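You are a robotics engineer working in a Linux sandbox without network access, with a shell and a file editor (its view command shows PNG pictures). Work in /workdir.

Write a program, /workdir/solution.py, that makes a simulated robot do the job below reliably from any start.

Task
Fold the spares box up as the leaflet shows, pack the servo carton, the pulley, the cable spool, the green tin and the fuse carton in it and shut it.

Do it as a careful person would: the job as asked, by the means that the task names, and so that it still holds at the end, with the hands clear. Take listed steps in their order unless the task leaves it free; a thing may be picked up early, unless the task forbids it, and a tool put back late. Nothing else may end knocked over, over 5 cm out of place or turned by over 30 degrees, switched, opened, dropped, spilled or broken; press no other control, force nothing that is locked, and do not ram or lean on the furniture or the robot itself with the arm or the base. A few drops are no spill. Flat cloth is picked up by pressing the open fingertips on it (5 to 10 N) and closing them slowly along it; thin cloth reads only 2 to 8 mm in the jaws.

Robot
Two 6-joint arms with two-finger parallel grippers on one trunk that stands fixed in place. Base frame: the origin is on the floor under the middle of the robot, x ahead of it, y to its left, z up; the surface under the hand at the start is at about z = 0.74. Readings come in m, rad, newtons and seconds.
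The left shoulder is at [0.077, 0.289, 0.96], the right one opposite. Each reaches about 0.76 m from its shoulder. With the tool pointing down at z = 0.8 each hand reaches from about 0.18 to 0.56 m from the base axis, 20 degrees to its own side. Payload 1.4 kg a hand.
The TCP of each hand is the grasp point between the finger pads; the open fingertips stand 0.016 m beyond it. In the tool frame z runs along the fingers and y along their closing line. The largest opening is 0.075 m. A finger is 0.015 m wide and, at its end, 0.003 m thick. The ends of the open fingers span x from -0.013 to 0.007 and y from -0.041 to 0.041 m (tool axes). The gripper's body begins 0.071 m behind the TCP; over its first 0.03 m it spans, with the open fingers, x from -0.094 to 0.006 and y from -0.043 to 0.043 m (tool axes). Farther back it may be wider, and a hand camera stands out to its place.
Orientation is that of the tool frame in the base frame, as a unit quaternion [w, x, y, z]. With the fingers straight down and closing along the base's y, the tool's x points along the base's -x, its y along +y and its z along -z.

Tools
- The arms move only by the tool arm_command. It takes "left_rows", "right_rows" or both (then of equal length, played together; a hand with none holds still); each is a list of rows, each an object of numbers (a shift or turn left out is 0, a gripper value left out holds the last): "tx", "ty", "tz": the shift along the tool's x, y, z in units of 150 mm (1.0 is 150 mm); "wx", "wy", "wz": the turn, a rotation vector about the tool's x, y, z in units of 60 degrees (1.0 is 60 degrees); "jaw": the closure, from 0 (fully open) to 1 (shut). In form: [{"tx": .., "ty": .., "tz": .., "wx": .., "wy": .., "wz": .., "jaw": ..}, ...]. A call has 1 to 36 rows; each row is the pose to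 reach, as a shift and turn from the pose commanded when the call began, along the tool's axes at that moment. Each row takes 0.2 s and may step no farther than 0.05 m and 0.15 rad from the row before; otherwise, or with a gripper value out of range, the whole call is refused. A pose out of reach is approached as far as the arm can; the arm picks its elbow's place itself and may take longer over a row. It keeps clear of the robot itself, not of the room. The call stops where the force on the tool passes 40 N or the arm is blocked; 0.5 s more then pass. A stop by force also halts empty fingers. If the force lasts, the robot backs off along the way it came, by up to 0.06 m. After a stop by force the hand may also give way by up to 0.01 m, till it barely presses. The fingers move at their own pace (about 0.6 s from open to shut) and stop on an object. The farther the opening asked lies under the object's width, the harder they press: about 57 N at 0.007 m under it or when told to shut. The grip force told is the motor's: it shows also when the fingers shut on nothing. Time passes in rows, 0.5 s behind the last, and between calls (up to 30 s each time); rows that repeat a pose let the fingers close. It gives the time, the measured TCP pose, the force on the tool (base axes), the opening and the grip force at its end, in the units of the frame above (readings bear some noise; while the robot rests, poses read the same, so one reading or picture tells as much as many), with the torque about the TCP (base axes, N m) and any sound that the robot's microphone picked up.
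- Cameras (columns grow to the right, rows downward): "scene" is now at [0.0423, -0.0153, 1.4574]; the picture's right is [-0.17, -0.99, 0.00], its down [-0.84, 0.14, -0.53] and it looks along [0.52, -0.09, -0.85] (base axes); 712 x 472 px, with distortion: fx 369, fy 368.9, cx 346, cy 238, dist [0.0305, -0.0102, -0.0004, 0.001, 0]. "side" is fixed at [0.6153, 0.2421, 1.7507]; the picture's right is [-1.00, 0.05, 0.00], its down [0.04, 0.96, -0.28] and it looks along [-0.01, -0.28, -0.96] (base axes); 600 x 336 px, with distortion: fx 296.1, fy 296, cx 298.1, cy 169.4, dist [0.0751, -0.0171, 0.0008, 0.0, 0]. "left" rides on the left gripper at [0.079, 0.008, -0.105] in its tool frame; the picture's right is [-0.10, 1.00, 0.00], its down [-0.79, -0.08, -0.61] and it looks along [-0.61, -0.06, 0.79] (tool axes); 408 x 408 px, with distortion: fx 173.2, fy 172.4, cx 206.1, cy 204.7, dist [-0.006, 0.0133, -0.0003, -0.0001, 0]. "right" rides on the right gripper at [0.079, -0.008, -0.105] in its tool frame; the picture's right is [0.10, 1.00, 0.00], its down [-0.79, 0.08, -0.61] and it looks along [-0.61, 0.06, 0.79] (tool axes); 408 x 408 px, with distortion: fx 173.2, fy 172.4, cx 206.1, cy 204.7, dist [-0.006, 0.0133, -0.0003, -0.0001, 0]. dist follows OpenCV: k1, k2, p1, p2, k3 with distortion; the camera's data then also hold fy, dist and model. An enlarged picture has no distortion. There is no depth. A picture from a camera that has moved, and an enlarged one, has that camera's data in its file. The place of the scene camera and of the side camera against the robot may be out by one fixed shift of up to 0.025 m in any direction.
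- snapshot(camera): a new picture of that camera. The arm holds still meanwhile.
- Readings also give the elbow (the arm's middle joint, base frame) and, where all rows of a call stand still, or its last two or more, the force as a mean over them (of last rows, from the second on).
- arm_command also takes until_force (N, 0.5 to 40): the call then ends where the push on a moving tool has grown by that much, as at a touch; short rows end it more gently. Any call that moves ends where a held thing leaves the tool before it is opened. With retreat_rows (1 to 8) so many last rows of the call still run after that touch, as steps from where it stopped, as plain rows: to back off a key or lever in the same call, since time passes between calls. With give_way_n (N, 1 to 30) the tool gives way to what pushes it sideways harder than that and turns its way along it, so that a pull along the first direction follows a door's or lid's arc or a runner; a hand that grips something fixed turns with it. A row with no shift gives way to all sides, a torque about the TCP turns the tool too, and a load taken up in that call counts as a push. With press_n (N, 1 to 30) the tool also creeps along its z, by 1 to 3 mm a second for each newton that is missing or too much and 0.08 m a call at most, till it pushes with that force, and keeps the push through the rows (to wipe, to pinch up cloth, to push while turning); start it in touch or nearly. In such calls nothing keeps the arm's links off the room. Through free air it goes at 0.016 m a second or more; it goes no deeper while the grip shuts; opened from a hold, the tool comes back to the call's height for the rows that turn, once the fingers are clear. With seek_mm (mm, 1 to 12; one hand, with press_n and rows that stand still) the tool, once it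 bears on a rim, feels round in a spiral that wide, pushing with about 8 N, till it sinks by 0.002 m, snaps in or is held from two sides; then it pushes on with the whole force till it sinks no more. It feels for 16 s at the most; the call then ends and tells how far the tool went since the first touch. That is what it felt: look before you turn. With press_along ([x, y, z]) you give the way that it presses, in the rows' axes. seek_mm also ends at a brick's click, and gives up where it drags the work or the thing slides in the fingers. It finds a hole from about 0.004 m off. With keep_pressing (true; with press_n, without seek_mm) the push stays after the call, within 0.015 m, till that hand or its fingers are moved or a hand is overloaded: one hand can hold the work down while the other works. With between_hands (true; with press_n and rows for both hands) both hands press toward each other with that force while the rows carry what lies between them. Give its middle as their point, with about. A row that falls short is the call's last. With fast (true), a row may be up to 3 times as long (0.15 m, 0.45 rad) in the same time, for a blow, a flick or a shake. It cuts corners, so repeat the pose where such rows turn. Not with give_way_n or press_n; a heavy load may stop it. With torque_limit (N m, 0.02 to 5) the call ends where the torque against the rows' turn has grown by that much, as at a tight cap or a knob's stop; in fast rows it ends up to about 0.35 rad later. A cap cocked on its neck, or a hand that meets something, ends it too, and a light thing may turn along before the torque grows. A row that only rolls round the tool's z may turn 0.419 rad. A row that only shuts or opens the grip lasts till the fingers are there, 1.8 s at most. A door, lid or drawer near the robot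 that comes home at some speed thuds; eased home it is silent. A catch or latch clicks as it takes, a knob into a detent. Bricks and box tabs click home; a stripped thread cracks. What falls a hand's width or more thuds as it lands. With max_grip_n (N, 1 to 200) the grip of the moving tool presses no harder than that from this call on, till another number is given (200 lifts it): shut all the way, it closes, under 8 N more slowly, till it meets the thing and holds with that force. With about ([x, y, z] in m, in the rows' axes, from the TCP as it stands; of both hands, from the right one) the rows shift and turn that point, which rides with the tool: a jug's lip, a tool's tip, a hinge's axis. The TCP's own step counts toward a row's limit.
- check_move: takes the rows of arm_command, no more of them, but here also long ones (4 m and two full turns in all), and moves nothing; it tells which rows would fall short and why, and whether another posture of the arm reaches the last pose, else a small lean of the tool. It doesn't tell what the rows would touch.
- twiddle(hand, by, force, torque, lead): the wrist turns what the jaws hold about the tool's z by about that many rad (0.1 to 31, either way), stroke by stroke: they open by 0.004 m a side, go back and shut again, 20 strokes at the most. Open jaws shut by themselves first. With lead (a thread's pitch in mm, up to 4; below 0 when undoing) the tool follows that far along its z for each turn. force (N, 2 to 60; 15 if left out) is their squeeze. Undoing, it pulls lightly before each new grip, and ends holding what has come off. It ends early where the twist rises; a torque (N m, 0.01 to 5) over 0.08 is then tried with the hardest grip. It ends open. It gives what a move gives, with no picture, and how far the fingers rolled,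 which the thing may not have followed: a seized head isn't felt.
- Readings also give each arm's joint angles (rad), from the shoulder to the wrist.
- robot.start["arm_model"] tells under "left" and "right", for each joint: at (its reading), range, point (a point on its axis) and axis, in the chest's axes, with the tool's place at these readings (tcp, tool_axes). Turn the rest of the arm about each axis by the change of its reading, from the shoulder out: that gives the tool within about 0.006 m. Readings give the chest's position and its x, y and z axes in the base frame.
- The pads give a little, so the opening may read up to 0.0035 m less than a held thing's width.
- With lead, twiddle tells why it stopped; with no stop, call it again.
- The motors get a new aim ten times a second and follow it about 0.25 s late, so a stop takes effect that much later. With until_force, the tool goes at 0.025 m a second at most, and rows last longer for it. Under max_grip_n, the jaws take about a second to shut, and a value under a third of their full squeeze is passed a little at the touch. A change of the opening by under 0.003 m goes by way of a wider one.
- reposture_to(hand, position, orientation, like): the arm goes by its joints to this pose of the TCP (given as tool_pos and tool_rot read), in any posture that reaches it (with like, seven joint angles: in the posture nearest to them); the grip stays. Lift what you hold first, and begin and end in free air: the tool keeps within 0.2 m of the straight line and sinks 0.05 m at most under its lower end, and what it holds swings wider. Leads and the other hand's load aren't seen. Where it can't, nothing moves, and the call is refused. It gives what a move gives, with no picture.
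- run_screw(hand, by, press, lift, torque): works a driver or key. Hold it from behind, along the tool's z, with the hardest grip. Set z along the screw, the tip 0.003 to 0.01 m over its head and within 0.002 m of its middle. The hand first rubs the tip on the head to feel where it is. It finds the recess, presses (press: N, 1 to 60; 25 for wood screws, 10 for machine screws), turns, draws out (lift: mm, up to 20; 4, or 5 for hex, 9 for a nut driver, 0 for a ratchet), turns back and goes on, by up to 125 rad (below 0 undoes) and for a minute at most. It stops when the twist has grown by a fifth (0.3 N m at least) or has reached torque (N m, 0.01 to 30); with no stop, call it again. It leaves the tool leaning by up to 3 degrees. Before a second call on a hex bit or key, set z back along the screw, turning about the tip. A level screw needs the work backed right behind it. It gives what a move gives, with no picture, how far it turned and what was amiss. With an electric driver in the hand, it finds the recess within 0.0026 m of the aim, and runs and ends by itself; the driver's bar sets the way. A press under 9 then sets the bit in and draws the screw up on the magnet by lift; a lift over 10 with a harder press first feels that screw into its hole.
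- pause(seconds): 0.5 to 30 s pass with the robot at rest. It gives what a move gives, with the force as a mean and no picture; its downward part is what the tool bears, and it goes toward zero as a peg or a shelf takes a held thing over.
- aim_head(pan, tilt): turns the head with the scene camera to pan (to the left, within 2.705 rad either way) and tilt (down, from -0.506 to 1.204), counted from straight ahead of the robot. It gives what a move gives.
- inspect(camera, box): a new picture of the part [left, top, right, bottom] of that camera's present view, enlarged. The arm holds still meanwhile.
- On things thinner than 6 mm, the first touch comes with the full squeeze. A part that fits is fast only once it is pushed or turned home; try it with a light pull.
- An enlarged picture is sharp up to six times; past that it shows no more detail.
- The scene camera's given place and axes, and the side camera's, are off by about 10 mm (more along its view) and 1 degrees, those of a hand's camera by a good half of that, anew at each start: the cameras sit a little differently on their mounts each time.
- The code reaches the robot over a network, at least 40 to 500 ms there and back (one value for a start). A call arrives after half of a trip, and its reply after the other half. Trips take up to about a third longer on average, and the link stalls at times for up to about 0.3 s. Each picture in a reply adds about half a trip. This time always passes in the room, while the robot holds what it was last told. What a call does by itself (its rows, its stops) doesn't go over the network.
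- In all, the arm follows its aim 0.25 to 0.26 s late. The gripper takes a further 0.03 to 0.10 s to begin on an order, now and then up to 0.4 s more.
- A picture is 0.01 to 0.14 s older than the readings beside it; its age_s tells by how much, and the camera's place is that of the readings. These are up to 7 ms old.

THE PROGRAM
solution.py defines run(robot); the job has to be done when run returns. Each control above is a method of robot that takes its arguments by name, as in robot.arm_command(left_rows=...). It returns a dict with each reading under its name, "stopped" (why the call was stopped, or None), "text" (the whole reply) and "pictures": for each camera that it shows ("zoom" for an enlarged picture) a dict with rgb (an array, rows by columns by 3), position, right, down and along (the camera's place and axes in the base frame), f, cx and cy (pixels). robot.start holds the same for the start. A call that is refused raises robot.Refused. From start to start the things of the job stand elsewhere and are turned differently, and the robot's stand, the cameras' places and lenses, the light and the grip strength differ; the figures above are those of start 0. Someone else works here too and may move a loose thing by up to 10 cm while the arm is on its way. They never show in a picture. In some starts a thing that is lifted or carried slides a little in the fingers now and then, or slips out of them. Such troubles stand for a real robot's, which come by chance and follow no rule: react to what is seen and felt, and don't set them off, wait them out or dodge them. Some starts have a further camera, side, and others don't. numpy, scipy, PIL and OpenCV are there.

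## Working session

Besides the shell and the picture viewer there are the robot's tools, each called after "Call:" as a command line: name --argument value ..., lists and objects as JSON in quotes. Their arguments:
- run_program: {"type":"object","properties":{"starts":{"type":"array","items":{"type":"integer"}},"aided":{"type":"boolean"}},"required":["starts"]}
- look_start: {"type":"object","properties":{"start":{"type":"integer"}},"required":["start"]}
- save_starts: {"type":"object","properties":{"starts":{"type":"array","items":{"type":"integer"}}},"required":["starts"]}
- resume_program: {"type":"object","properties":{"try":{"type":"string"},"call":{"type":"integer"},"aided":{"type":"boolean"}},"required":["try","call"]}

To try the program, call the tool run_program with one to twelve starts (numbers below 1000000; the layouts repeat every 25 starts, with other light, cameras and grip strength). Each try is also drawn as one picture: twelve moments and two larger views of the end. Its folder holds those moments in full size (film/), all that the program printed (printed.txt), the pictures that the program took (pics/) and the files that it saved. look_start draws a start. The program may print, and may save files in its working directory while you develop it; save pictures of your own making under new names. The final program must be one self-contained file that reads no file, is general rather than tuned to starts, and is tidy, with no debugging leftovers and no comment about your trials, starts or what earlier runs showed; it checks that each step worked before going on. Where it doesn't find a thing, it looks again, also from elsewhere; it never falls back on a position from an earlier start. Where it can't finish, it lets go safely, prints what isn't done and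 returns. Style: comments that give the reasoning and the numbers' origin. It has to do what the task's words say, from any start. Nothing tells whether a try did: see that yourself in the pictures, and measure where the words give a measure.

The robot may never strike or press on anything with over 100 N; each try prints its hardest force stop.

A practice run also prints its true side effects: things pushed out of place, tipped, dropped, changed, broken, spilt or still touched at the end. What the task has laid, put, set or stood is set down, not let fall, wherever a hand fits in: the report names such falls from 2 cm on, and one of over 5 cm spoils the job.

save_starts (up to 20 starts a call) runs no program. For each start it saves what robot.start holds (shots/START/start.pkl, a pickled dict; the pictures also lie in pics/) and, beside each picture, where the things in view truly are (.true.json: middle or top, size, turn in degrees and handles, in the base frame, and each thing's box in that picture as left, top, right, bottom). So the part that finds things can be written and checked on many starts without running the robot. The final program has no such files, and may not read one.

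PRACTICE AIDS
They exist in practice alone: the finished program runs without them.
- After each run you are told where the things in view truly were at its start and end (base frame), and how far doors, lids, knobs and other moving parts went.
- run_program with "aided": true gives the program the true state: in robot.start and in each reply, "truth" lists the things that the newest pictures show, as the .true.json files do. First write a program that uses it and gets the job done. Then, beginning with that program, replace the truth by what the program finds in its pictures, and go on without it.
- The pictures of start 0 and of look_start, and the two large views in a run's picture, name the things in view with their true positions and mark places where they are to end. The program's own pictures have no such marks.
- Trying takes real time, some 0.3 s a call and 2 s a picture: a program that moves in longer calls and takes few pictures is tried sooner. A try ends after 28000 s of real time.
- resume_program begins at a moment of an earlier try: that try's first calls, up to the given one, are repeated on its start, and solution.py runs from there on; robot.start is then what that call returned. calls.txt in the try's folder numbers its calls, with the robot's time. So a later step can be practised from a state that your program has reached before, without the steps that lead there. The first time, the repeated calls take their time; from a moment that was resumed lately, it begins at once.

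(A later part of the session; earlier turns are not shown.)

```bash
cd /workdir/dev; cat p8_pack.py p6_lid.py; cat d0.py e2.py e3.py base.py
```

```text
    # ------------------------------------------------------------ packing

    def spy(self, hand, names, near, reach):
        """Looks for things in the hand camera's free view; returns those that it finds."""
        camera, picture = self.rig[hand].camera, self.rig.zoom(hand, FREE_VIEW)
        found = {}
        for name in names:
            T, score = find_thing(picture, camera, name, near, reach)
            log('   spy', name, ints([*T[:2, 3], yaw_of(T)]), round(score, 2))
            expected = name in self.things and np.linalg.norm((T - self.things[name])[:3, 3]) < 12
            if score > (FAINT if expected else CLEAR):
                # On the bare table it stands lower than the plane that it was matched on.
                top = TABLE_Z + THINGS[name].size[2]
                T[:2, 3] += (T - camera)[:2, 3] * (TRAY_FLOOR - self.floor_under(T)) / (camera[2, 3] - top)
                found[name] = T
        return found, picture

    def in_box(self, T):
        return bool((np.abs(apply(inverse(self.box), T[:3, 3])[:2]) < (HALF_W, HALF_D)).all())

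    def floor_under(self, T):
        on_tray = self.tray is not None and loaded_tray(self.tray).distance(T[:3, 3]) < 0
        return TRAY_FLOOR if on_tray else CARD if self.in_box(T) else 0.0

    def find_things(self):
        """Finds the tray and all that isn't packed yet: on the tray, where it was last, and then all around."""
        missing = [name for name in THINGS if name not in self.packed]
        tray = on_table(550, 100, 0) if self.tray is None else self.tray
        spots = [tray[:3, 3], *(self.things[name][:3, 3] for name in missing if name in self.things and not self.floor_under(self.things[name])),
                 *apply(tray, [[0, 90, 0], [0, -90, 0]]), self.box[:3, 3], (tray + self.box)[:3, 3] / 2,
                 *(tray[:3, 3] + 190 * direction for direction in COMPASS[::2]), *(self.box[:3, 3] + 190 * direction for direction in COMPASS[::2])]
        for k, spot in enumerate(spots):
            try:
                hand = self.view(apply(inverse(self.box), spot), 260 if k else 340)
            except Failed:
                continue
            if not k:
                self.measure_tray(hand, tray)
            found = self.spy(hand, missing, spot, 250)[0]
            self.things.update(found)
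            missing = [name for name in missing if name not in found]
            if not missing:
                return
        raise Failed(f'the {missing[0]} cannot be found')

    def measure_tray(self, hand, near):
        tray = find_tray(self.rig.picture(hand), self.rig[hand].camera, near, self.room.support > 10)
        log('   tray', tray is not None and ints([*tray[:2, 3], yaw_of(tray)]))
        if tray is not None:
            self.tray = tray
            self.room = self.room.having([loaded_tray(tray)])
        return tray is not None

    def surroundings(self, but=None):
        """What the fingers have to miss near a thing: the other things, the tray's rim and the box's walls."""
        prisms = [THINGS[name].prism(self.box @ self.packed[name] if name in self.packed else T) for name, T in self.things.items() if name != but]
        for k, sign in itertools.product((0, 1), (1, -1)) if self.tray is not None and but else ():
            prisms.append(Prism(self.tray @ pose(sign * np.eye(3)[k] * (TRAY[k] / 2 - 3)), np.where(np.arange(2) == k, 6, TRAY), TRAY_RIM))
        return prisms + [wall.within(self.box) for wall in WALLS]

    def box_seen_from(self, T):
        return cKDTree(apply(inverse(T) @ self.box, box_points(self.angles).data))

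    def picks(self, name, shift=None):
        """The best way for each hand and kind of grasp, as (hand, kind) -> (score, way); or after a shift of the tray."""
        T = self.things[name]
        if shift is None:
            ways = Ways(grasps(name, self.floor_under(T), T, self.surroundings(name)), self.box_seen_from(T))
        else:
            ways, T = Ways(grasps(name), box_points({})), pose(shift * (self.floor_under(T) == TRAY_FLOOR)) @ T
        ways.shuffle(self.failures.get(name, 0))
        found = {}
        for hand, arm in self.rig.arms.items():
            for way, cost, margin in zip(ways.ways, ways.cost, ways.margins(arm.model, self.room.having([]), T[None])[0]):
                if margin >= TIGHT and margin - cost > found.get((hand, way.kind), [-np.inf])[0]:
                    found[hand, way.kind] = margin - cost, way
        return found

    def packing(self, name, shift=None):
        """The Step for setting a thing down in the box, from a grasp that is nearly as easy as the best."""
        picks, kinds = self.picks(name, shift), {}
        enough = min(10, max((score for score, _ in picks.values()), default=0) - 3)
        for (hand, kind), (score, _) in picks.items():
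            if score >= enough:
                kinds.setdefault(kind, []).append(hand)
        return Step(Ways(drops(name, kinds, self.packed), box_points(self.angles)), self.angles)

    def tray_grip(self, goal, walls):
        things = [THINGS[name].prism(inverse(self.tray) @ T) for name, T in self.things.items() if name not in self.packed]
        return choose(self.rig, self.room.having([]), self.tray, Ways(rim_grips(inverse(self.tray) @ goal, things), walls))

    def get_ready(self):
        """Finds the things, slides the box to where they can all go in, and draws the tray nearer if some are out of reach."""
        self.find_things()
        # The hand's measure of the tray's place is the better one, unless the tray has been shifted since the start.
        if self.home is None or (not self.drawn and self.tray_at_home()):
            self.home = self.tray
        for name, T in self.things.items():
            # What has fallen into the box is left there if the fingers cannot get at it.
            if name not in self.packed and self.in_box(T) and not self.picks(name):
                self.packed[name] = inverse(self.box) @ T
                self.done.add(name)
        loose = {name: T for name, T in self.things.items() if name not in self.packed}
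        if not loose or (self.packed and all(self.packing(name).choose(self.rig, self.room, self.box) for name in loose)):
            return
        slides = Slides(self.rig, self.room, self.box, self.angles, slide_grips(self.angles, (0, -30, 30), (0,)))
        lid, tried, best = plan_step('lid', self.angles), [], None
        for shift in [np.zeros(3)] if self.tray is None else pulls(self.rig, self.room, self.tray, loose):
            if any(np.linalg.norm(shift - before) < 55 for before in tried):
                continue
            # Even the raised lid has to keep off the tray and its track, and off that of the hand on its rim.
            reserved = [Prism(pose(shift * part) @ self.tray, TRAY, 200) for part in (0, 0.5, 1) if self.tray is not None]
            if shift.any():
                grip = self.tray_grip(pose(shift) @ self.tray, box_points({}))
                if grip is None:
                    continue
                reserved.append(Sweep([self.tray @ key.T for key in grip.way.keys], 30))
            room = self.room.having(reserved=self.room.reserved + reserved)
            path, scores = best_place(self.rig, room, slides, [self.packing(name, shift) for name in loose], [lid], 0.004)
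            log('pull', ints(shift), ints(scores))
            tried.append(shift)
            if scores.min() > (best[0] + 2 if best else -np.inf):
                best = scores.min(), shift, path, room
            if len(tried) == 5 or (best and best[0] > 10):
                break
        if best is None:
            raise Failed('the things and the box cannot be brought within reach of one hand')
        _, shift, path, room = best
        self.slide(path)
        self.room = room
        if shift.any():
            self.draw_tray(pose(shift) @ self.tray)
            self.find_things()

    def draw_tray(self, goal):
        rig, choice = self.rig, self.tray_grip(goal, self.box_seen_from(self.tray))
        if choice is None:
            raise Failed('no hand can get at the tray')
        hand, keys = choice.hand, [key.within(self.tray) for key in choice.way.keys]
        log('== draw', hand, round(choice.score), ints((goal - self.tray)[:2, 3]), round(wrap(yaw_of(goal) - yaw_of(self.tray))))
        self.park(other(hand))
        self.go(hand, keys[0])
        rig.move(hand, keys[1].raised(22), hold=1)
        rig.settle(hand)
        rig.move(hand, keys[1].raised(0), keys[1], step=6, hold=1)
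        rig.grip(hand, 0, 6, max_grip_n=200)
        T(self, hand, 'rim')
        if not 1 < rig[hand].width < 12:
            raise Failed("the fingers missed the tray's rim")
        start, self.drawn = rig[hand].at, True
        stopped = rig.move(hand, *[key.with_jaw(0) for key in keys[2:4]], step=12, hold=1)
        if not stopped:
            rig.settle(hand, within=4)
        T(self, hand, 'drawn')
        turn = rot(UP, yaw_of(rig[hand].at @ inverse(start)))
        moved = pose((rig[hand].at[:3, 3] - turn @ start[:3, 3]) * [1, 1, 0], turn)
        self.things.update({name: moved @ T_ for name, T_ in self.things.items() if self.floor_under(T_) == TRAY_FLOOR})
        self.tray = moved @ self.tray
        self.room = self.room.having([loaded_tray(self.tray)])
        rig[hand].trim = np.zeros(6)
        rig.move(hand, Key(rig[hand].at))
        self.let_go(hand, 30, 45)
        if stopped:
            raise Failed('the tray would not slide')

    def count_things(self):
        """Looks into the box. What isn't where it was put has to be looked for and packed again."""
        missing = list(THINGS)
        # Glare can wash out a glossy top, so each further look is from another slant.
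        for slant, distance in ((0, 260), (25, 230), (-25, 230), (0, 190)):
            hand = self.view([0, 0, 0], distance, [rot(EY, slant) @ -UP])
            self.refresh(hand)
            camera, picture = self.rig[hand].camera, self.rig.zoom(hand, FREE_VIEW)
            missing = [name for name in missing if find_thing(picture, camera, name, (self.box @ self.packed[name])[:3, 3], 22)[1] < FAINT]
            log('count', distance, missing)
            if not missing:
                return
        self.packed = {name: T for name, T in self.packed.items() if name not in missing}
        self.done -= {'things', *missing}
        raise Failed(f'the {missing[0]} is not in the box')

    def tray_at_home(self):
        """The task allows 50 mm and 30 degrees; the rest is left for errors of measuring."""
        return np.linalg.norm((self.home - self.tray)[:3, 3]) < 22 and abs(wrap(yaw_of(self.home) - yaw_of(self.tray))) < 12

    def put_back_tray(self):
        """Looks at the tray, and draws it back to where it stood at the start if it isn't there."""
        for _ in range(4) if self.home is not None else ():
            spot = apply(inverse(self.box), self.tray[:3, 3])
            for slant, distance in ((0, 340), (25, 380), (-25, 380)):
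                if self.measure_tray(self.view(spot, distance, [rot(EY, slant) @ -UP]), self.tray):
                    break
            if self.tray_at_home():
                break
            self.draw_tray(self.home)
        if self.home is not None and not self.tray_at_home():
            raise Failed('the tray is not back in its place')
        self.drawn, self.room = False, self.room.having(reserved=[])

    def pick(self, name, hand, kind):
        """Comes over a thing, follows it if it has been moved, and lifts it. Returns the grasp's key in the base frame."""
        rig, arm = self.rig, self.rig[hand]
        self.park(other(hand))
        for _ in range(4):
            before = self.things[name]
            way = self.picks(name).get((hand, kind), [0, None])[1]
            if way is None:
                raise Failed(f'the {name} is out of reach')
            self.go(hand, way.keys[0].within(before))
            seen = self.spy(hand, [name], before[:3, 3], 130)[0].get(name)
            if seen is None:
                raise Failed(f'the {name} is not where it was')
            turn = wrap(2 * (yaw_of(seen) - yaw_of(before))) / 2
            self.things[name] = on_table(*seen[:2, 3], yaw_of(before) + turn)
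            if np.linalg.norm((seen - before)[:2, 3]) < 14 and abs(turn) < 10:
                break
        else:
            raise Failed(f'the {name} does not stay put')
        key = way.keys[1].within(self.things[name])
        rig.move(hand, key.raised(32), hold=1)
        rig.settle(hand)
        rig.move(hand, key, step=10, hold=1)
        if arm.lag > 12:
            raise Failed(f'the fingers met something beside the {name}')
        rig.settle(hand)
        T(self, hand, 'at ' + name)
        # The heaviest thing needs about 2 N; 25 N is ample and doesn't crush a carton.
        rig.grip(hand, 0, 6, max_grip_n=25)
        T(self, hand, 'gripped')
        if abs(arm.width + 1.5 - kind[1]) > 5:
            raise Failed(f'the fingers missed the {name}')
        return key

    def set_down(self, hand, key, width):
        """Lowers the held thing to a key and 3 mm on, so that it stands before the fingers open."""
        rig, arm = self.rig, self.rig[hand]
        rig.move(hand, key.raised(46).with_jaw(0), hold=1)
        rig.settle(hand)
        rig.move(hand, key.raised(-3).with_jaw(0), step=8, hold=1)
        T(self, hand, 'down')
        if abs(arm.width + 1.5 - width) > 6 or arm.at[2, 3] > key.T[2, 3] + 11:
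            return False
        arm.load = None
        rig.grip(hand, key.jaw, 3, max_grip_n=200)
        rig.move(hand, key, key.raised(OVER), step=12, hold=1)
        return True

    def holds_still(self, hand):
        """Tells whether a thing is still between the fingers; the narrowest is 32 mm wide."""
        self.rig.grip(hand, 0, 4)
        if self.rig[hand].width < 18:
            self.rig[hand].load = None
        return self.rig[hand].load is not None

    def put_aside(self, hand):
        """Lowers a thing that cannot be taken anywhere else straight down, till it stands on something."""
        arm = self.rig[hand]
        if self.holds_still(hand):
            drop = apply(arm.at, arm.load)[:, 2].min() - TABLE_Z
            self.rig.move(hand, Key(pose(-drop * UP) @ arm.at, 0), step=6, hold=1, until_force=8)
            arm.load = None
            self.rig.move(hand, *[Key(arm.at, min(75.0, arm.width + 14))] * 3, max_grip_n=200)

    def pack(self, name, choice):
        rig, hand, arm, way, thing = self.rig, choice.hand, self.rig[choice.hand], choice.way, THINGS[name]
        key, width = self.pick(name, hand, way.kind), way.kind[1]
        arm.load = apply(inverse(key.T) @ self.things[name], thing.corners(self.floor_under(self.things[name])))
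        try:
            rig.move(hand, key.raised(OVER if self.in_box(key.T) else LIFT).with_jaw(0), step=12, hold=1)
            T(self, hand, 'lifted')
            for _ in range(3):
                planned = self.box
                if arm.width < width - 8:
< truncated lines 275-286 >
...   except Failed:
            if not self.holds_still(hand):
                self.things[name] = on_table(*arm.at[:2, 3], 0)
                raise Failed(f'the {name} slipped out of the fingers') from None
            self.go(hand, key.raised(OVER).with_jaw(0))
            self.set_down(hand, key, arm.width + 1.5)
            raise


# A lid that stands further over than this has its flap in already, and only needs pressing home.
AJAR = 166


class LidHands:
    """The two hands at the lid. The box floats between them, so each push by one is met by the other."""

    def __init__(self, rig, box, rear, rear_turn, front_turn):
        self.rig, self.box, self.rear, self.front = rig, box, rear, other(rear)
        self.rear_turn, self.front_turn = rear_turn, front_turn

    def behind(self, row):
        return rear_key(self.rear_turn, *row).within(self.box)

    def before(self, y, z, push=0.0):
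        return front_key(self.front_turn, y, z, push).within(self.box)

    def stop(self, gap=0.0, push=0.0):
        return stop_key(self.front_turn, gap, push).within(self.box)

    def both(self, *pairs, **options):
        if self.rig.play(dict(zip((self.rear, self.front), zip(*pairs))), hold=1, **options):
            raise Failed('a hand was stopped at the lid')

    def lower(self, lid, push, press):
        """Presses the lid down to an angle, harder and harder. Tells whether it got there."""
        for more in (0, 2.5, 5):
            self.both((self.behind(corner_row(lid, push, press + more)), self.rig[self.front].key), step=3)
            lidlog(self.j, self.rear, f'lower {lid} {more}')
            if self.height() < 2.5:
                return True
        return False

    def height(self):
        """How far the lid holds the rear hand up."""
        return (self.rig[self.rear].at - self.rig[self.rear].key.T)[2, 3]

    def span(self):
        return self.box[:3, 1] @ (self.rig[self.rear].at - self.rig[self.front].at)[:3, 3]

    def sink(self, height):
        """Presses the lid down while the finger on the flap gives way. Tells whether the flap went in.

        The lid's edge swings 9 mm forwards as it comes down and would jam on a finger that stayed put. Once
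        the finger is 12 mm back, the flap's edge is over the front wall and can no longer go in.
        """
        start = self.span()
        for k in range(10):
            self.both((self.behind(corner_row(84, 6, min(6.5 + 2.5 * k, 11.5))), self.before(-61 - 2.5 * k, max(height - 2 * k, 52), 6)), step=3)
            lidlog(self.j, self.rear, f'sink {k} {self.span() - start:.1f}')
            if self.height() < 4 or self.span() > start + 12:
                break
        return self.height() < 4

    def swing(self, rows):
        rig, first = self.rig, self.behind(rows[0])
        start = Key(pose(12 * self.box[:3, 1]) @ first.T, first.jaw)
        self.both((start.raised(50), self.stop(12).raised(40)), (start, self.stop(12)), (start, self.stop(3)), step=12)
        rig.settle(self.rear, self.front, within=2.5)
        for row in rows:
            # The table's friction takes the first 1.5 N of the push.
            self.both((self.behind(row), self.stop(0, max(0, -row[3] - 1.5))), step=10)
            lidlog(self.j, self.rear, 'swing')
        if not self.lower(71, 2.5, 2.5):
            raise Failed("the lid's wings would not go in")

    def tuck(self):
        """Bends the flap upright just over the front wall, and lowers the lid till the flap is a third of the way in."""
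        rig, hold = self.rig, self.behind(corner_row(71, 0, 2.5))
        self.both((hold, self.stop(20)))
        for height in (57, 60, 54):
            self.both((hold, self.before(-100, 36)), (hold, self.before(-100, height + 2)), step=8)
            rig.settle(self.rear, self.front)
            lidlog(self.j, self.rear, 'ready')
            # The flap's crease takes 4.5 N mm a degree, which makes 6 N at its edge once it is upright.
            self.both(*[(self.behind(corner_row(71, push, 2.5)), self.before(y, height, push)) for y, push in ((-85, 0), (-72, 3.5), (-61, 6))], step=4)
            rig.settle(self.rear, self.front, within=2)
            lidlog(self.j, self.rear, 'settled')
            entered = self.sink(height)
            for arm in rig.arms.values():
                arm.trim = np.zeros(6)
            self.both((self.behind(corner_row(84, 0, 5)) if entered else hold, self.before(-90, height + 2)), step=6)
            lidlog(self.j, self.rear, 'off')
            if entered:
                rig.move(self.front, self.before(-100, 110), hold=1)
                return
        raise Failed("the lid's flap would not go in")

    def press_home(self):
        rig, home = self.rig, self.behind(corner_row(91, 0, 0))
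        clear = Key(pose(10 * self.box[:3, 1]) @ home.T, home.jaw)
        if rig[self.rear].at[2, 3] > TABLE_Z + 70:
            rig.move(self.rear, clear.raised(70), clear.raised(25), step=10)
        self.lower(91, 0, 5)
        # The longer the creases are held, the less they spring.
        rig.pause(SET)
        rig.move(self.rear, home, clear.raised(12), clear.raised(70), step=5, hold=1)
        lidlog(self.j, self.rear, 'left')

# ---- debugging helpers (not part of the final program)
import pickle,os,glob
np.set_printoptions(precision=1,suppress=True,linewidth=220)
def log(*a):
    with open('log.txt','a') as f: print(*a,file=f)
def truth_of(r): return {t['name'].replace('spares box ',''):t for t in r.get('truth',[])}
def true_box(r):
    b=truth_of(r)['spares box']
    return on_table(b['centre'][0]*1000,b['centre'][1]*1000,b['yaw'])
def angles_of(r):
    T=truth_of(r)
    s=' '.join(f"{''.join(w[0] for w in n.split())}={t['now']:.0f}" for n,t in T.items() if 'now' in t and abs(t['now'])>.5)
    if 'spares box' in T:
        b=T['spares box'];s+=f" box{np.array(b['centre'])*1000} y{b['yaw']:.0f} t{b['tilt']}"
    return s
CALLS=[0];SEEN=set();MISS=[0]
class Counted:
    def __init__(s,robot): s.r=robot;s.start=robot.start;s.Refused=robot.Refused
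    def __getattr__(s,n):
        def f(**k):
            CALLS[0]+=1;r=getattr(s.r,n)(**k)
            for l in r['text'].split('\n'):
                if any(w in l for w in('sound','click','heard','thud','short','reach')): log('   !!',CALLS[0],l[:200])
                else:
                    k_=re.sub(r'[-\d.]+','',l)[:60]
                    if k_ not in SEEN: SEEN.add(k_);open('texts.txt','a').write(f'{CALLS[0]} {l[:300]}\n')
            return r
        return f
def say(tag,g,B,*hs):
    I=inverse(B)
    log(f"[{CALLS[0]}] {tag} t={g.reply.get('time_s')}",*[f"{h[0]} at{apply(I,g[h].at[:3,3])} aim{apply(I,g[h].key.T[:3,3])} F{B[:3,:3].T@g[h].force} w{g[h].width:.1f}" for h in hs],angles_of(g.reply),(g.reply['stopped'] or '')[:60])
def P(B,tip,z,x): return B@pose(tip,axes(z,x))
CAMS={}
def look(g,cam,p,size):
    if cam not in CAMS: CAMS[cam]=g.picture(cam)
    c=CAMS[cam];X=apply(inverse(c.told),p);u,v=c.pixels(X);k=size/2/X[2]*c.f[0];W,H=c.size;a=k*W/H
    r=g.robot.inspect(camera=cam,box=[int(max(0,u-a)),int(max(0,v-k)),int(min(W,u+a)),int(min(H,v+k))])
    if 'truth' in r: g.reply=dict(g.reply,truth=r['truth'])
def save(name,g,**more):
    pickle.dump(({h:(dict(a.__dict__,model=None,key=(a.key.T,a.key.jaw,a.key.load)),a.model.mount,a.model.x) for h,a in g.arms.items()},CALLS[0],more),open(f'{name}.pkl','wb'));log('saved',name,'after call',CALLS[0])
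def load(robot,run,name):
    g=Rig.__new__(Rig);g.robot=Counted(robot);g.reply=robot.start
    A,CALLS[0],more=pickle.load(open(f'/workdir/runs/{run}/{name}.pkl','rb'))
    g.arms={}
    for h,(d,m,x) in A.items():
        a=g.arms[h]=Arm.__new__(Arm);a.__dict__.update(d);a.model=ArmModel(h,m);a.model.x=x;a.adrift=d.get('adrift',False);a.load=None
        k=d.get('key');a.key=Key(k[0],k[1],k[2][:3],k[2][3:]) if k else Key(a.at,d['jaw'])
    return g,more
def tilted(lean,deg): return -UP*cos(deg)-np.array([*lean,0])*sin(deg)
def jsay(tag,g,B,h):
    a=g[h];I=inverse(B)
    log(f"[{CALLS[0]}] {tag} t={g.reply.get('time_s')} at{apply(I,a.at[:3,3])} aim{apply(I,a.key.T[:3,3])} F{B[:3,:3].T@a.force} lag(mrad){1000*(joints_for(h,a.sent)-a.q)}",(g.reply['stopped'] or '')[:40])

DEBUG={}

EX_={}
def tab(j,h,tag):
    t=truth_of(j.rig.reply)
    for k in('front wall','wall top','inner wall','left front ear','right front ear','left side','right side'):
        if k in t: EX_[k]=t[k]['now']
    f,w,i=[EX_.get(k,0) for k in('front wall','wall top','inner wall')]
    p=apply(panel_poses(dict(front=f,top=w,inner=i))['inner'],[60,-175,1.5]);a=j.rig[h];I=inverse(j.box)
    log(CALLS[0],tag,f'{f:.1f},{w:.1f},{i:.1f} tab {p[1]:.1f} {p[2]:.1f} w{a.width:.1f}',ints(apply(I,a.at[:3,3])[1:]),'F'+ints((I[:3,:3]@a.force)[1:]),'g%.0f'%j.rig.reply[h+'_grip_force'],
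        's',*[round(EX_.get(k,0)) for k in('left side','right side')],'c',j.rig.clicks,(j.rig.reply['stopped'] or '')[30:70])

VAR=[]
def VARIANT():
    if not VAR:
        f='/workdir/dev/counter.txt'
        VAR.append(len(open(f).read()));open(f,'a').write('x');log('== VARIANT',VAR[0])
    return VAR[0]
def watch(j,h):
    look(j.rig,'scene',apply(j.box,[0,20,60]),260)
    t=truth_of(j.rig.reply)
    if 'lid' not in t or 'back wall' not in t: peek(j.rig,h)

def lidlog(j,h,tag):
    g=j.rig;a=g[h];I=inverse(j.box)
    r=g.robot.inspect(camera=h,box=[40,40,368,368]);t=truth_of(r)
    if 'lid' not in t or 'flap' not in t and 'lid flap' not in t or tag in('low','off','home','left','later'):
        look(g,'scene',apply(j.box,[0,20,60]),260);t={**truth_of(g.reply),**t}
    o=''
    if 'spares box' in t:
        b=t['spares box'];Bt=on_table(b['centre'][0]*1000,b['centre'][1]*1000,b['yaw']);o+=' box'+ints([*apply(I,Bt[:3,3])[:2],wrap(b['yaw']-yaw_of(j.box)),b['tilt']])
    P=lambda n,k: apply(I,np.array(t[n][k])*1000)
    if 'back wall' in t: o+=' b%.1f'%t['back wall']['now']
    if 'lid' in t: o+=' l%.1f hinge'%t['lid']['now']+ints(P('lid','pivot')[1:])
    n=[k for k in t if k.endswith('flap')]
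    if n:
        p,c=P(n[0],'pivot'),P(n[0],'centre');d=unit((c-p)*[0,1,1]);N=apply(I@a.at,NOSE[:8]);push=np.array([0,-d[2],d[1]]);q=N[(N@push).argmax()]
        o+=' f%.1f at'%t[n[0]]['now']+ints(p[1:])+' tip'+ints((p+35.2*d)[1:])+' r%.0f gap%.1f'%((q-p)@d,-(q-p)@push-1.5)
    log(CALLS[0],tag,'at'+ints(apply(I,a.at[:3,3])[1:]),'lag'+ints(I[:3,:3]@(a.key.T-a.at)[:3,3]),'F'+ints((I[:3,:3]@a.force)[1:]),o,(g.reply['stopped'] or '')[:60])
@guarded
def run(robot):
    j=Job(Rig(Counted(robot)))
    try:
        j.look_round();keep('cal',j)
        j.work()
        log('DONE')
    finally:
        log('miss',np.percentile(MISS,[50,90,99,100]))
        j.withdraw()
def peek(g,h):
    r=g.robot.inspect(camera=h,box=[90,90,330,310])
    if 'truth' in r: g.reply=dict(g.reply,truth=r['truth'])
LAST={}
def changes(r):
    T=truth_of(r);o=[]
    for n,t in T.items():
        if 'now' in t and abs(t['now']-LAST.get(n,0))>=2: LAST[n]=t['now'];o.append(f"{''.join(w[0] for w in n.split())}={t['now']:.0f}")
    if 'spares box' in T:
        b=T['spares box'];v=np.r_[np.array(b['centre'])*1000,b['yaw'],b['tilt']]
        if np.abs(v-LAST.get('box',0)).max()>=2: LAST['box']=v;o.append('box '+ints(v))
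    return ' '.join(o)
def ints(v): return '('+' '.join(f'{x:.0f}' for x in v)+')'
def T(j,h,tag):
    g=j.rig;a=g[h];I=inverse(j.box)
    log(CALLS[0],tag,'at'+ints(apply(I,a.at[:3,3])),'lag'+ints(I[:3,:3]@(a.key.T-a.at)[:3,3]),'w%.1f'%a.width,'F'+ints(I[:3,:3]@a.force),changes(g.reply),(g.reply['stopped'] or '')[:70])
def keep(name,j,**m):
    d={k:v for k,v in j.__dict__.items() if k not in('rig','room','more')}
    room={k:v for k,v in j.room.__dict__.items() if k not in('field','blocks','reserved')}
    save(name,j.rig,job=d,room=room,clicks=j.rig.clicks,**m)
def load_room(d):
    r=Room.__new__(Room);r.__dict__.update(d);r.height=np.where(r.height==30,-1,r.height)
    r.blocks=[loaded_tray(r.tray)] if r.tray is not None else []
    r.reserved=d.get('reserved',[]);r.raise_field();return r
def job(robot,run,start,name):
    g,m=load(robot,f'{run:03d}_start{start}',name);j=Job(g);j.__dict__.update(m['job']);j.room=load_room(m['room']);g.clicks=m['clicks'];j.more=m;return j,g
def resync(j):
    """after a replay: take the arms as they are"""
    g=j.rig;g.take(g.robot.start)
    for h,a in g.arms.items():
        a.sent=a.told;a.key=Key(a.at,a.width);a.trim=np.zeros(6);g.jump(h,pose(UP*max(0,830-a.at[2,3]))@a.at)
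    j.park();j.relocate();log('resync',{k:round(v) for k,v in j.angles.items()})
def guarded(f):
    def run(robot):
        try: f(robot)
        except Exception as e:
            import traceback;log('CRASH',''.join(l for l in traceback.format_exc().splitlines(True) if '~' not in l and '^' not in l)[-700:])
    return run
def where(j,name):
    t=truth_of(j.rig.reply)
    if name not in t or 'spares box' not in t: return '?'
    p=apply(inverse(true_box(j.rig.reply)),np.array(t[name]['centre'])*1000);return name+ints([*p,wrap(t[name]['yaw']-t['spares box']['yaw']),t[name].get('tilt',0)])
for f in('p1_geom','p2_box','p3_rig','p4_room','p5_plan','p4_cal','p6_fold','p6_lid','p6_things','p7_job+p8_pack','d0','e3'):exec(compile(''.join(open('/workdir/dev/'+n+'.py').read() for n in f.split('+')),f,'exec'))
import json,time,sys
def log(*a): print(*a)
def things(s,cam='scene'): return {t['name']:t for t in json.load(open(f'/workdir/shots/{s}/pics/000_{cam}.true.json'))['things']}
def start(s): return pickle.load(open(f'/workdir/shots/{s}/start.pkl','rb'))
def survey(s):
    d=sorted(glob.glob(f'/workdir/runs/05[23]_start{s}/cal.pkl'))
    if not d: return None
    A,_,m=pickle.load(open(d[-1],'rb'))
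    g=Rig.__new__(Rig);g.arms={}
    for h,(dd,mo,x) in A.items():
        a=g.arms[h]=Arm.__new__(Arm);a.__dict__.update(dd);a.model=ArmModel(h,mo);a.model.x=x;k=dd['key'];a.key=Key(k[0],k[1],k[2][:3],k[2][3:]);a.load=None
    ps=[]
    for p in m['pics']: q=Picture.__new__(Picture);q.__dict__.update(p);ps.append(q)
    m['pics']=ps;m['dir']=os.path.dirname(d[-1])
    return g,m
def room_of(s,m):
    f=f'/tmp/room{s}.pkl'
    if not os.path.exists(f): pickle.dump({k:v for k,v in Room(m['pics'],m['cam'],m['B']).__dict__.items() if k not in('field','blocks')},open(f,'wb'))
    return load_room(pickle.load(open(f,'rb')))
def draw(room,B=None,angles={}):
    h=room.height;im=np.zeros(h.shape+(3,),'u1');im[room.support>0]=(200,120,60);im[np.min([b.distance(at_height(CELLS)) for b in room.blocks]+[h*0+9],axis=0)<0]=(0,200,0);im[h>=60]=(0,0,160);im[h>=150]=(0,0,255);im[h>=999]=(255,255,255)
    if B is not None: im[shadow(pose([0,0,1e6]),B,angles)>0]=(80,160,220)
    im[CELLS[...,0]<165]//=2
    return np.ascontiguousarray(im[::-1,::-1])
def sheet(ims,cols,name='a.png'):
    while len(ims)%cols: ims.append(ims[0]*0)
    cv2.imwrite('/workdir/dev/'+name,np.vstack([np.hstack(ims[i:i+cols]) for i in range(0,len(ims),cols)]))
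def state(run,s,name):
    class R: start={};Refused=Exception
    j,g=job(R,run,s,name);return j,g
```

```bash
cd /workdir/dev; sed -n 278,345p p7_job.py; sed -n 272,292p p8_pack.py; cat p4_room.py
```

```text
        def easiest():
            choices = {name: step.choose(self.rig, self.room, self.box) for name, step in steps.items()}
            # The box fills up as it is packed, so there the hardest thing goes first.
            self.move = (min if names[0] in THINGS else max)(names, key=lambda name: choices[name].score if choices[name] else -np.inf)
            return choices[self.move]

        choice = easiest()
        # The flat blank has nothing to grip, so it is slid as little as may be.
        flat = all(self.angles.get(side, 0) <= 55 for side in SIDES)
        if choice is None or choice.score < (3 if flat or self.move in THINGS else EASY):
            ahead, then = dict(self.angles), []
            for group in [] if flat else [names] + [group for group in later if group[0] in LEAVES][:2]:
                then += [plan_step(name, ahead) for name in group if group is not names]
                for done in group:
                    ahead.update(LEAVES.get(done, {}))
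            slides = (Shifts if flat else Slides)(self.rig, self.room, self.box, self.angles, slide_grips(self.angles, (0, -30, 30), (0,)))
            path, scores = best_place(self.rig, self.room, slides, list(steps.values()), then, 0.1 if flat else 0.004)
            if path is not None and (choice is None or (scores.min() if self.move in THINGS else scores.max()) > choice.score + 2):
                self.slide(path)
                choice = easiest()
        if choice is None:
            raise Failed(f'no hand can get at the {self.move}')
        log('==', self.move, choice.hand, round(choice.score), 'cost', round(choice.way.cost, 1), [(round(w.cost, 1), w.keys[1].jaw) for w in choice.helps], 't', round(self.rig.reply['time_s']))
        return choice

    def work(self):
        """Does all moves. After a failure the hands are cleared and the box is measured anew."""
        lost, chores = False, {'things': self.get_ready, 'count': self.count_things, 'tray': self.put_back_tray}
        while self.pending():
            try:
                if lost:
                    self.clear()
                    self.relocate()
                    lost = False
                self.move = self.pending()[0][0]
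                if self.move in chores:
                    chores[self.move]()
                else:
                    self.do(self.next_move())
                self.done.add(self.move)
                keep(self.move.replace(' ', '_'), self)
            except Failed as failure:
                self.failures[self.move], lost = self.failures.get(self.move, 0) + 1, True
                if self.move in THINGS:
                    self.done.discard('things')
                log('FAILED', failure, changes(self.rig.reply))
                if self.failures[self.move] > PATIENCE:
                    raise

    def withdraw(self):
        """Leaves the place in order, however far the job has got."""
        for tidy in (self.clear, self.put_back_tray, self.clear) if self.room else ():
            try:
                tidy()
            except Failed as failure:
                print(f'While clearing up, {failure}.')

    def do(self, choice):
        name = self.move
        if name in SIDES:
            self.crease(name, choice, 45, 77.5, 145)
        elif name in TUCKS:
            # The wings have to go in by themselves, which takes a rest of 86 degrees; the flap is to stay springy.
            self.crease(name, choice, *((35.2, 47, 0) if name == 'flap' else (36.2, 86, 165)))
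            self.rise(choice.hand, 150)
            self.measure_shape(choice.hand)
        elif name in EARS:
            for _ in range(3):
                planned = self.box
                if arm.width < width - 8:
                    break
                self.go(hand, way.keys[0].within(planned).with_jaw(0))
                self.refresh(hand)
                if np.linalg.norm(apply(self.box, RIM[::100]) - apply(planned, RIM[::100]), axis=1).max() > 25:
                    continue
                if self.set_down(hand, way.keys[1].within(self.box), width):
                    self.packed[name] = way.place
                    T(self, hand, 'packed ' + where(self, name))
                    return
                rig.move(hand, way.keys[0].within(self.box).with_jaw(0), step=12, hold=1)
            raise Failed(f'the {name} could not be set down in the box')
        except Failed:
            if not self.holds_still(hand):
                self.things[name] = on_table(*arm.at[:2, 3], 0)
                raise Failed(f'the {name} slipped out of the fingers') from None
            self.go(hand, key.raised(OVER).with_jaw(0))
            self.set_down(hand, key, arm.width + 1.5)
            raise

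# ---------------------------------------------------------------- the room
# Maps of the table top have 5 mm cells, with x down the rows and y along the columns.

CELL, MAP_CORNER = 5.0, np.array([-100.0, -800.0])
CELLS = MAP_CORNER + CELL * np.stack(np.mgrid[:240, :320], -1)
TRAY, TRAY_FLOOR, TRAY_RIM = np.array([220.0, 300.0]), 4.0, 12.0
# The robot's shoulder plate, its trunk and the arms' feet, as lowest and highest corners. They are as
# large as check_move takes them to be.
BODY = np.array([[[-100.0, -440, 785], [168, 440, 895]], [[-100, -120, 0], [110, 120, 1500]],
                 [[-100, 235, 850], [130, 350, 1030]], [[-100, -350, 850], [130, -235, 1030]]])


def from_body(points):
    return np.min([np.linalg.norm(points - np.clip(points, low, high), axis=-1) for low, high in BODY], axis=0)


def at_height(xy, z=TABLE_Z):
    return np.concatenate([xy, np.full(np.shape(xy)[:-1] + (1,), z)], -1)


def on_map(values, points):
    return sample(values, ((points[..., :2] - MAP_CORNER) / CELL)[..., ::-1])


def from_above(picture, camera, image, xy=CELLS, z=TABLE_Z):
    """An image of this picture's size, redrawn for places on a level plane; 0 where they are out of view."""
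    X = apply(inverse(camera), at_height(xy, z))
    uv = np.where(X[..., 2:] > 1, picture.pixels(X), -9).astype('f4')
    return cv2.remap(image, uv[..., 0], uv[..., 1], cv2.INTER_LINEAR)


def onto_plane(picture, camera, flat, z=TABLE_Z):
    """Where the rays through flat pixels meet a level plane; rays that miss it end far away."""
    rays = np.c_[(flat - picture.centre) / picture.f, np.ones(len(flat))] @ camera[:3, :3].T
    return camera[:3, 3] + rays * ((z - camera[2, 3]) / np.minimum(rays[:, 2:], -1e-3))


def shadow(camera, box, angles):
    """The map of what the box covers as seen from a camera."""
    mask, poses = np.zeros(CELLS.shape[:2], np.uint8), panel_poses(angles)
    for name, panel in PANELS.items():
        rays = apply(box @ poses[name], mid_plane(panel[3])) - camera[:3, 3]
        xy = camera[:2, 3] + rays[:, :2] * (TABLE_Z - camera[2, 3]) / rays[:, 2:]
        cv2.fillPoly(mask, [np.round((xy - MAP_CORNER)[:, ::-1] / CELL * 8).astype(np.int32)], 1, shift=3)
    return mask


def grown(mask, mm):
    return distance_transform_edt(mask == 0) * CELL <= mm


def best_match(evidence, shapes, middle, reach):
    """Slides each shape (a map around 'middle') over the evidence, which is to be high inside it and low
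    in a 15 mm rim. Returns the best shape's number, its shift and its score (1 is perfect)."""
    best = None
    for k, shape in enumerate(shapes):
        rim = grown(shape, 15) & (shape == 0)
        kernel = shape / shape.sum() * 0.6 - rim / rim.sum() * 0.4
        scores = np.fft.irfft2(np.fft.rfft2(evidence) * np.conj(np.fft.rfft2(kernel)))
        scores = np.roll(scores, np.round((middle - MAP_CORNER) / CELL).astype(int), (0, 1))
        scores[np.linalg.norm(CELLS - middle, axis=-1) > reach] = -1
        if best is None or scores.max() > best[2]:
            best = k, CELLS.reshape(-1, 2)[scores.argmax()] - np.round(middle / CELL) * CELL, float(scores.max())
    return best


def level_play(camera, mm, deg):
    """The covariance of a camera's pose in the box frame when the box may have slid and turned so far."""
    slide = jacobian(lambda v: gap(camera, pose([*v[:2], 0], rot(UP, v[2])) @ camera), np.zeros(3), [0.01] * 3)[1]
    return slide @ np.diag([mm ** 2, mm ** 2, deg ** 2]) @ slide.T


def search_box(picture, camera, angles, near=None):
    """The box's rough pose in a picture: anywhere, or within 160 mm and 45 degrees of where it was."""
    warmth = picture.warmth()
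    if warmth is None:
        return None
    warmth = from_above(picture, camera, warmth)
    evidence = np.clip(1 - 2 * np.abs(warmth - 1), 0, 1) - np.clip(-1.5 * warmth, 0, 1)
    middle, yaws = (np.array([450.0, 0]), np.arange(-180, 180, 4)) if near is None else (near[:2, 3], yaw_of(near) + np.arange(-45, 46, 3))
    k, shift, score = best_match(evidence, [shadow(camera, on_table(*middle, yaw), angles) for yaw in yaws], middle, 450 if near is None else 160)
    return on_table(*(middle + shift), yaws[k]) if score > 0.3 else None


def match_tray(evidence, middle, yaws, reach, least=0.6):
    shapes = [(np.abs((CELLS - middle) @ rot(UP, yaw)[:2, :2]) < TRAY / 2).all(-1) for yaw in yaws]
    k, shift, score = best_match(evidence, shapes, middle, reach)
    return on_table(*(middle + shift), yaws[k]) if score > least else None


def find_tray(picture, camera, near, table):
    """The tray's pose within 130 mm and 40 degrees of where it was, as what isn't blue there; or None.

    A part that overhangs the table cannot be told from the floor, so it is left out.
    """
    tint = picture.tint()
    if (tint < -0.12).sum() < 300:
        return None
    evidence = from_above(picture, camera, np.clip(1.5 - 2.5 * tint / np.median(tint[tint < -0.12]), -1, 1), z=TABLE_Z + TRAY_RIM / 2)
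    return match_tray(evidence * table, np.round(near[:2, 3] / CELL) * CELL, yaw_of(near) + np.arange(-40, 41, 2), 130, 0.45)


class Prism:
    """An upright block whose outline is a rectangle with round corners."""

    def __init__(self, T, size, top, corner=0.0):
        self.back, self.half, self.top, self.corner = inverse(T), np.divide(size, 2) - corner, top, corner

    def within(self, frame):
        prism = copy.copy(self)
        prism.back = self.back @ inverse(frame)
        return prism

    def distance(self, points):
        p = apply(self.back, points)
        x, y, above = np.abs(p[..., 0]) - self.half[0], np.abs(p[..., 1]) - self.half[1], p[..., 2] - self.top
        beside = np.hypot(np.maximum(x, 0), np.maximum(y, 0)) + np.minimum(np.maximum(x, y), 0) - self.corner
        return np.hypot(np.maximum(beside, 0), np.maximum(above, 0)) + np.minimum(np.maximum(beside, above), 0)


def loaded_tray(T):
    return Prism(T, TRAY, 30.0, 10.0)


class Room:
    """What stands around the work, from scene pictures of the flat blank with the arms in different places.

    Whatever isn't blue table or box in any of them is an obstacle. The tray with its load is low. Other
    things are taken to rise steeply from their outline, as the leaning leaflet does, and beyond the
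    table's far left edges there may be a wall.
    """

    def __init__(self, pictures, camera, box, doubt=0.0):
        free = shadow(camera, box, {}) > 0
        near_box = grown(free, 10)
        for picture in pictures:
            warmth = picture.warmth()
            if warmth is not None:
                free |= from_above(picture, camera, warmth) < -0.5
        blue = free & ~near_box
        labels = cv2.connectedComponents(cv2.morphologyEx((free | near_box).astype('u1'), cv2.MORPH_OPEN, np.ones((3, 3))))[1]
        free = labels == np.bincount(labels[near_box]).argmax()
        free = cv2.morphologyEx(free.astype('u1'), cv2.MORPH_CLOSE, np.ones((3, 3))) > 0
        hull = cv2.convexHull(np.argwhere(free & blue)[:, ::-1].astype(np.int32))
        table = cv2.fillConvexPoly(np.zeros(free.shape, 'u1'), hull, 1) > 0
        self.support = (distance_transform_edt(table) - distance_transform_edt(~table)) * CELL
        beyond = np.any([on_map(self.support, CELLS * part) > 10 for part in np.arange(0.2, 1, 0.02)], axis=0) & ~table
        blocked = ~free & (table | beyond) & (CELLS[..., 0] > 215)

        self.tray = match_tray((blocked & table) - 1.0 * free, np.array([500.0, 0]), np.arange(0, 180, 3), 700)
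        self.blocks, self.reserved = [] if self.tray is None else [loaded_tray(self.tray)], []
        for block in self.blocks:
            blocked &= block.distance(at_height(CELLS)) > 28
        blocked = grown(blocked, doubt)
        self.height = np.where(blocked, 60 + 2.5 * CELL * distance_transform_edt(blocked), -1.0)
        self.height[grown(beyond & (CELLS[..., 1] > 0), doubt)] = 1000
        self.raise_field()

    def raise_field(self):
        free = np.arange(0, 600, 10.0) > self.height[..., None]
        depth = CELL * distance_transform_edt(self.height > 0)[..., None]
        self.field = np.where(free, distance_transform_edt(free, (CELL, CELL, 10.0)) - CELL / 2, CELL / 2 - depth).astype('f4')

    def having(self, blocks=None, reserved=None):
        """The same room with other blocks for the tray, or with other space that the box has to keep out of."""
        room = copy.copy(self)
        room.blocks = self.blocks if blocks is None else blocks
        room.reserved = self.reserved if reserved is None else reserved
        return room

    def distance(self, points):
        """How far points are from the things on the table and from the robot's own body."""
        index = (points - [*MAP_CORNER, TABLE_Z]) / [CELL, CELL, 10.0]
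        gaps = map_coordinates(self.field, np.moveaxis(index, -1, 0), order=1, mode='nearest')
        return np.min([gaps, from_body(points) - 8, *(block.distance(points) for block in self.blocks)], axis=0)

    def margin(self, balls):
        """The room that an arm has; the balls stand about 8 mm proud of the parts that they cover."""
        return (np.minimum(balls[..., 2] - TABLE_Z, self.distance(balls)) + 8 - RADII).min(-1)
```

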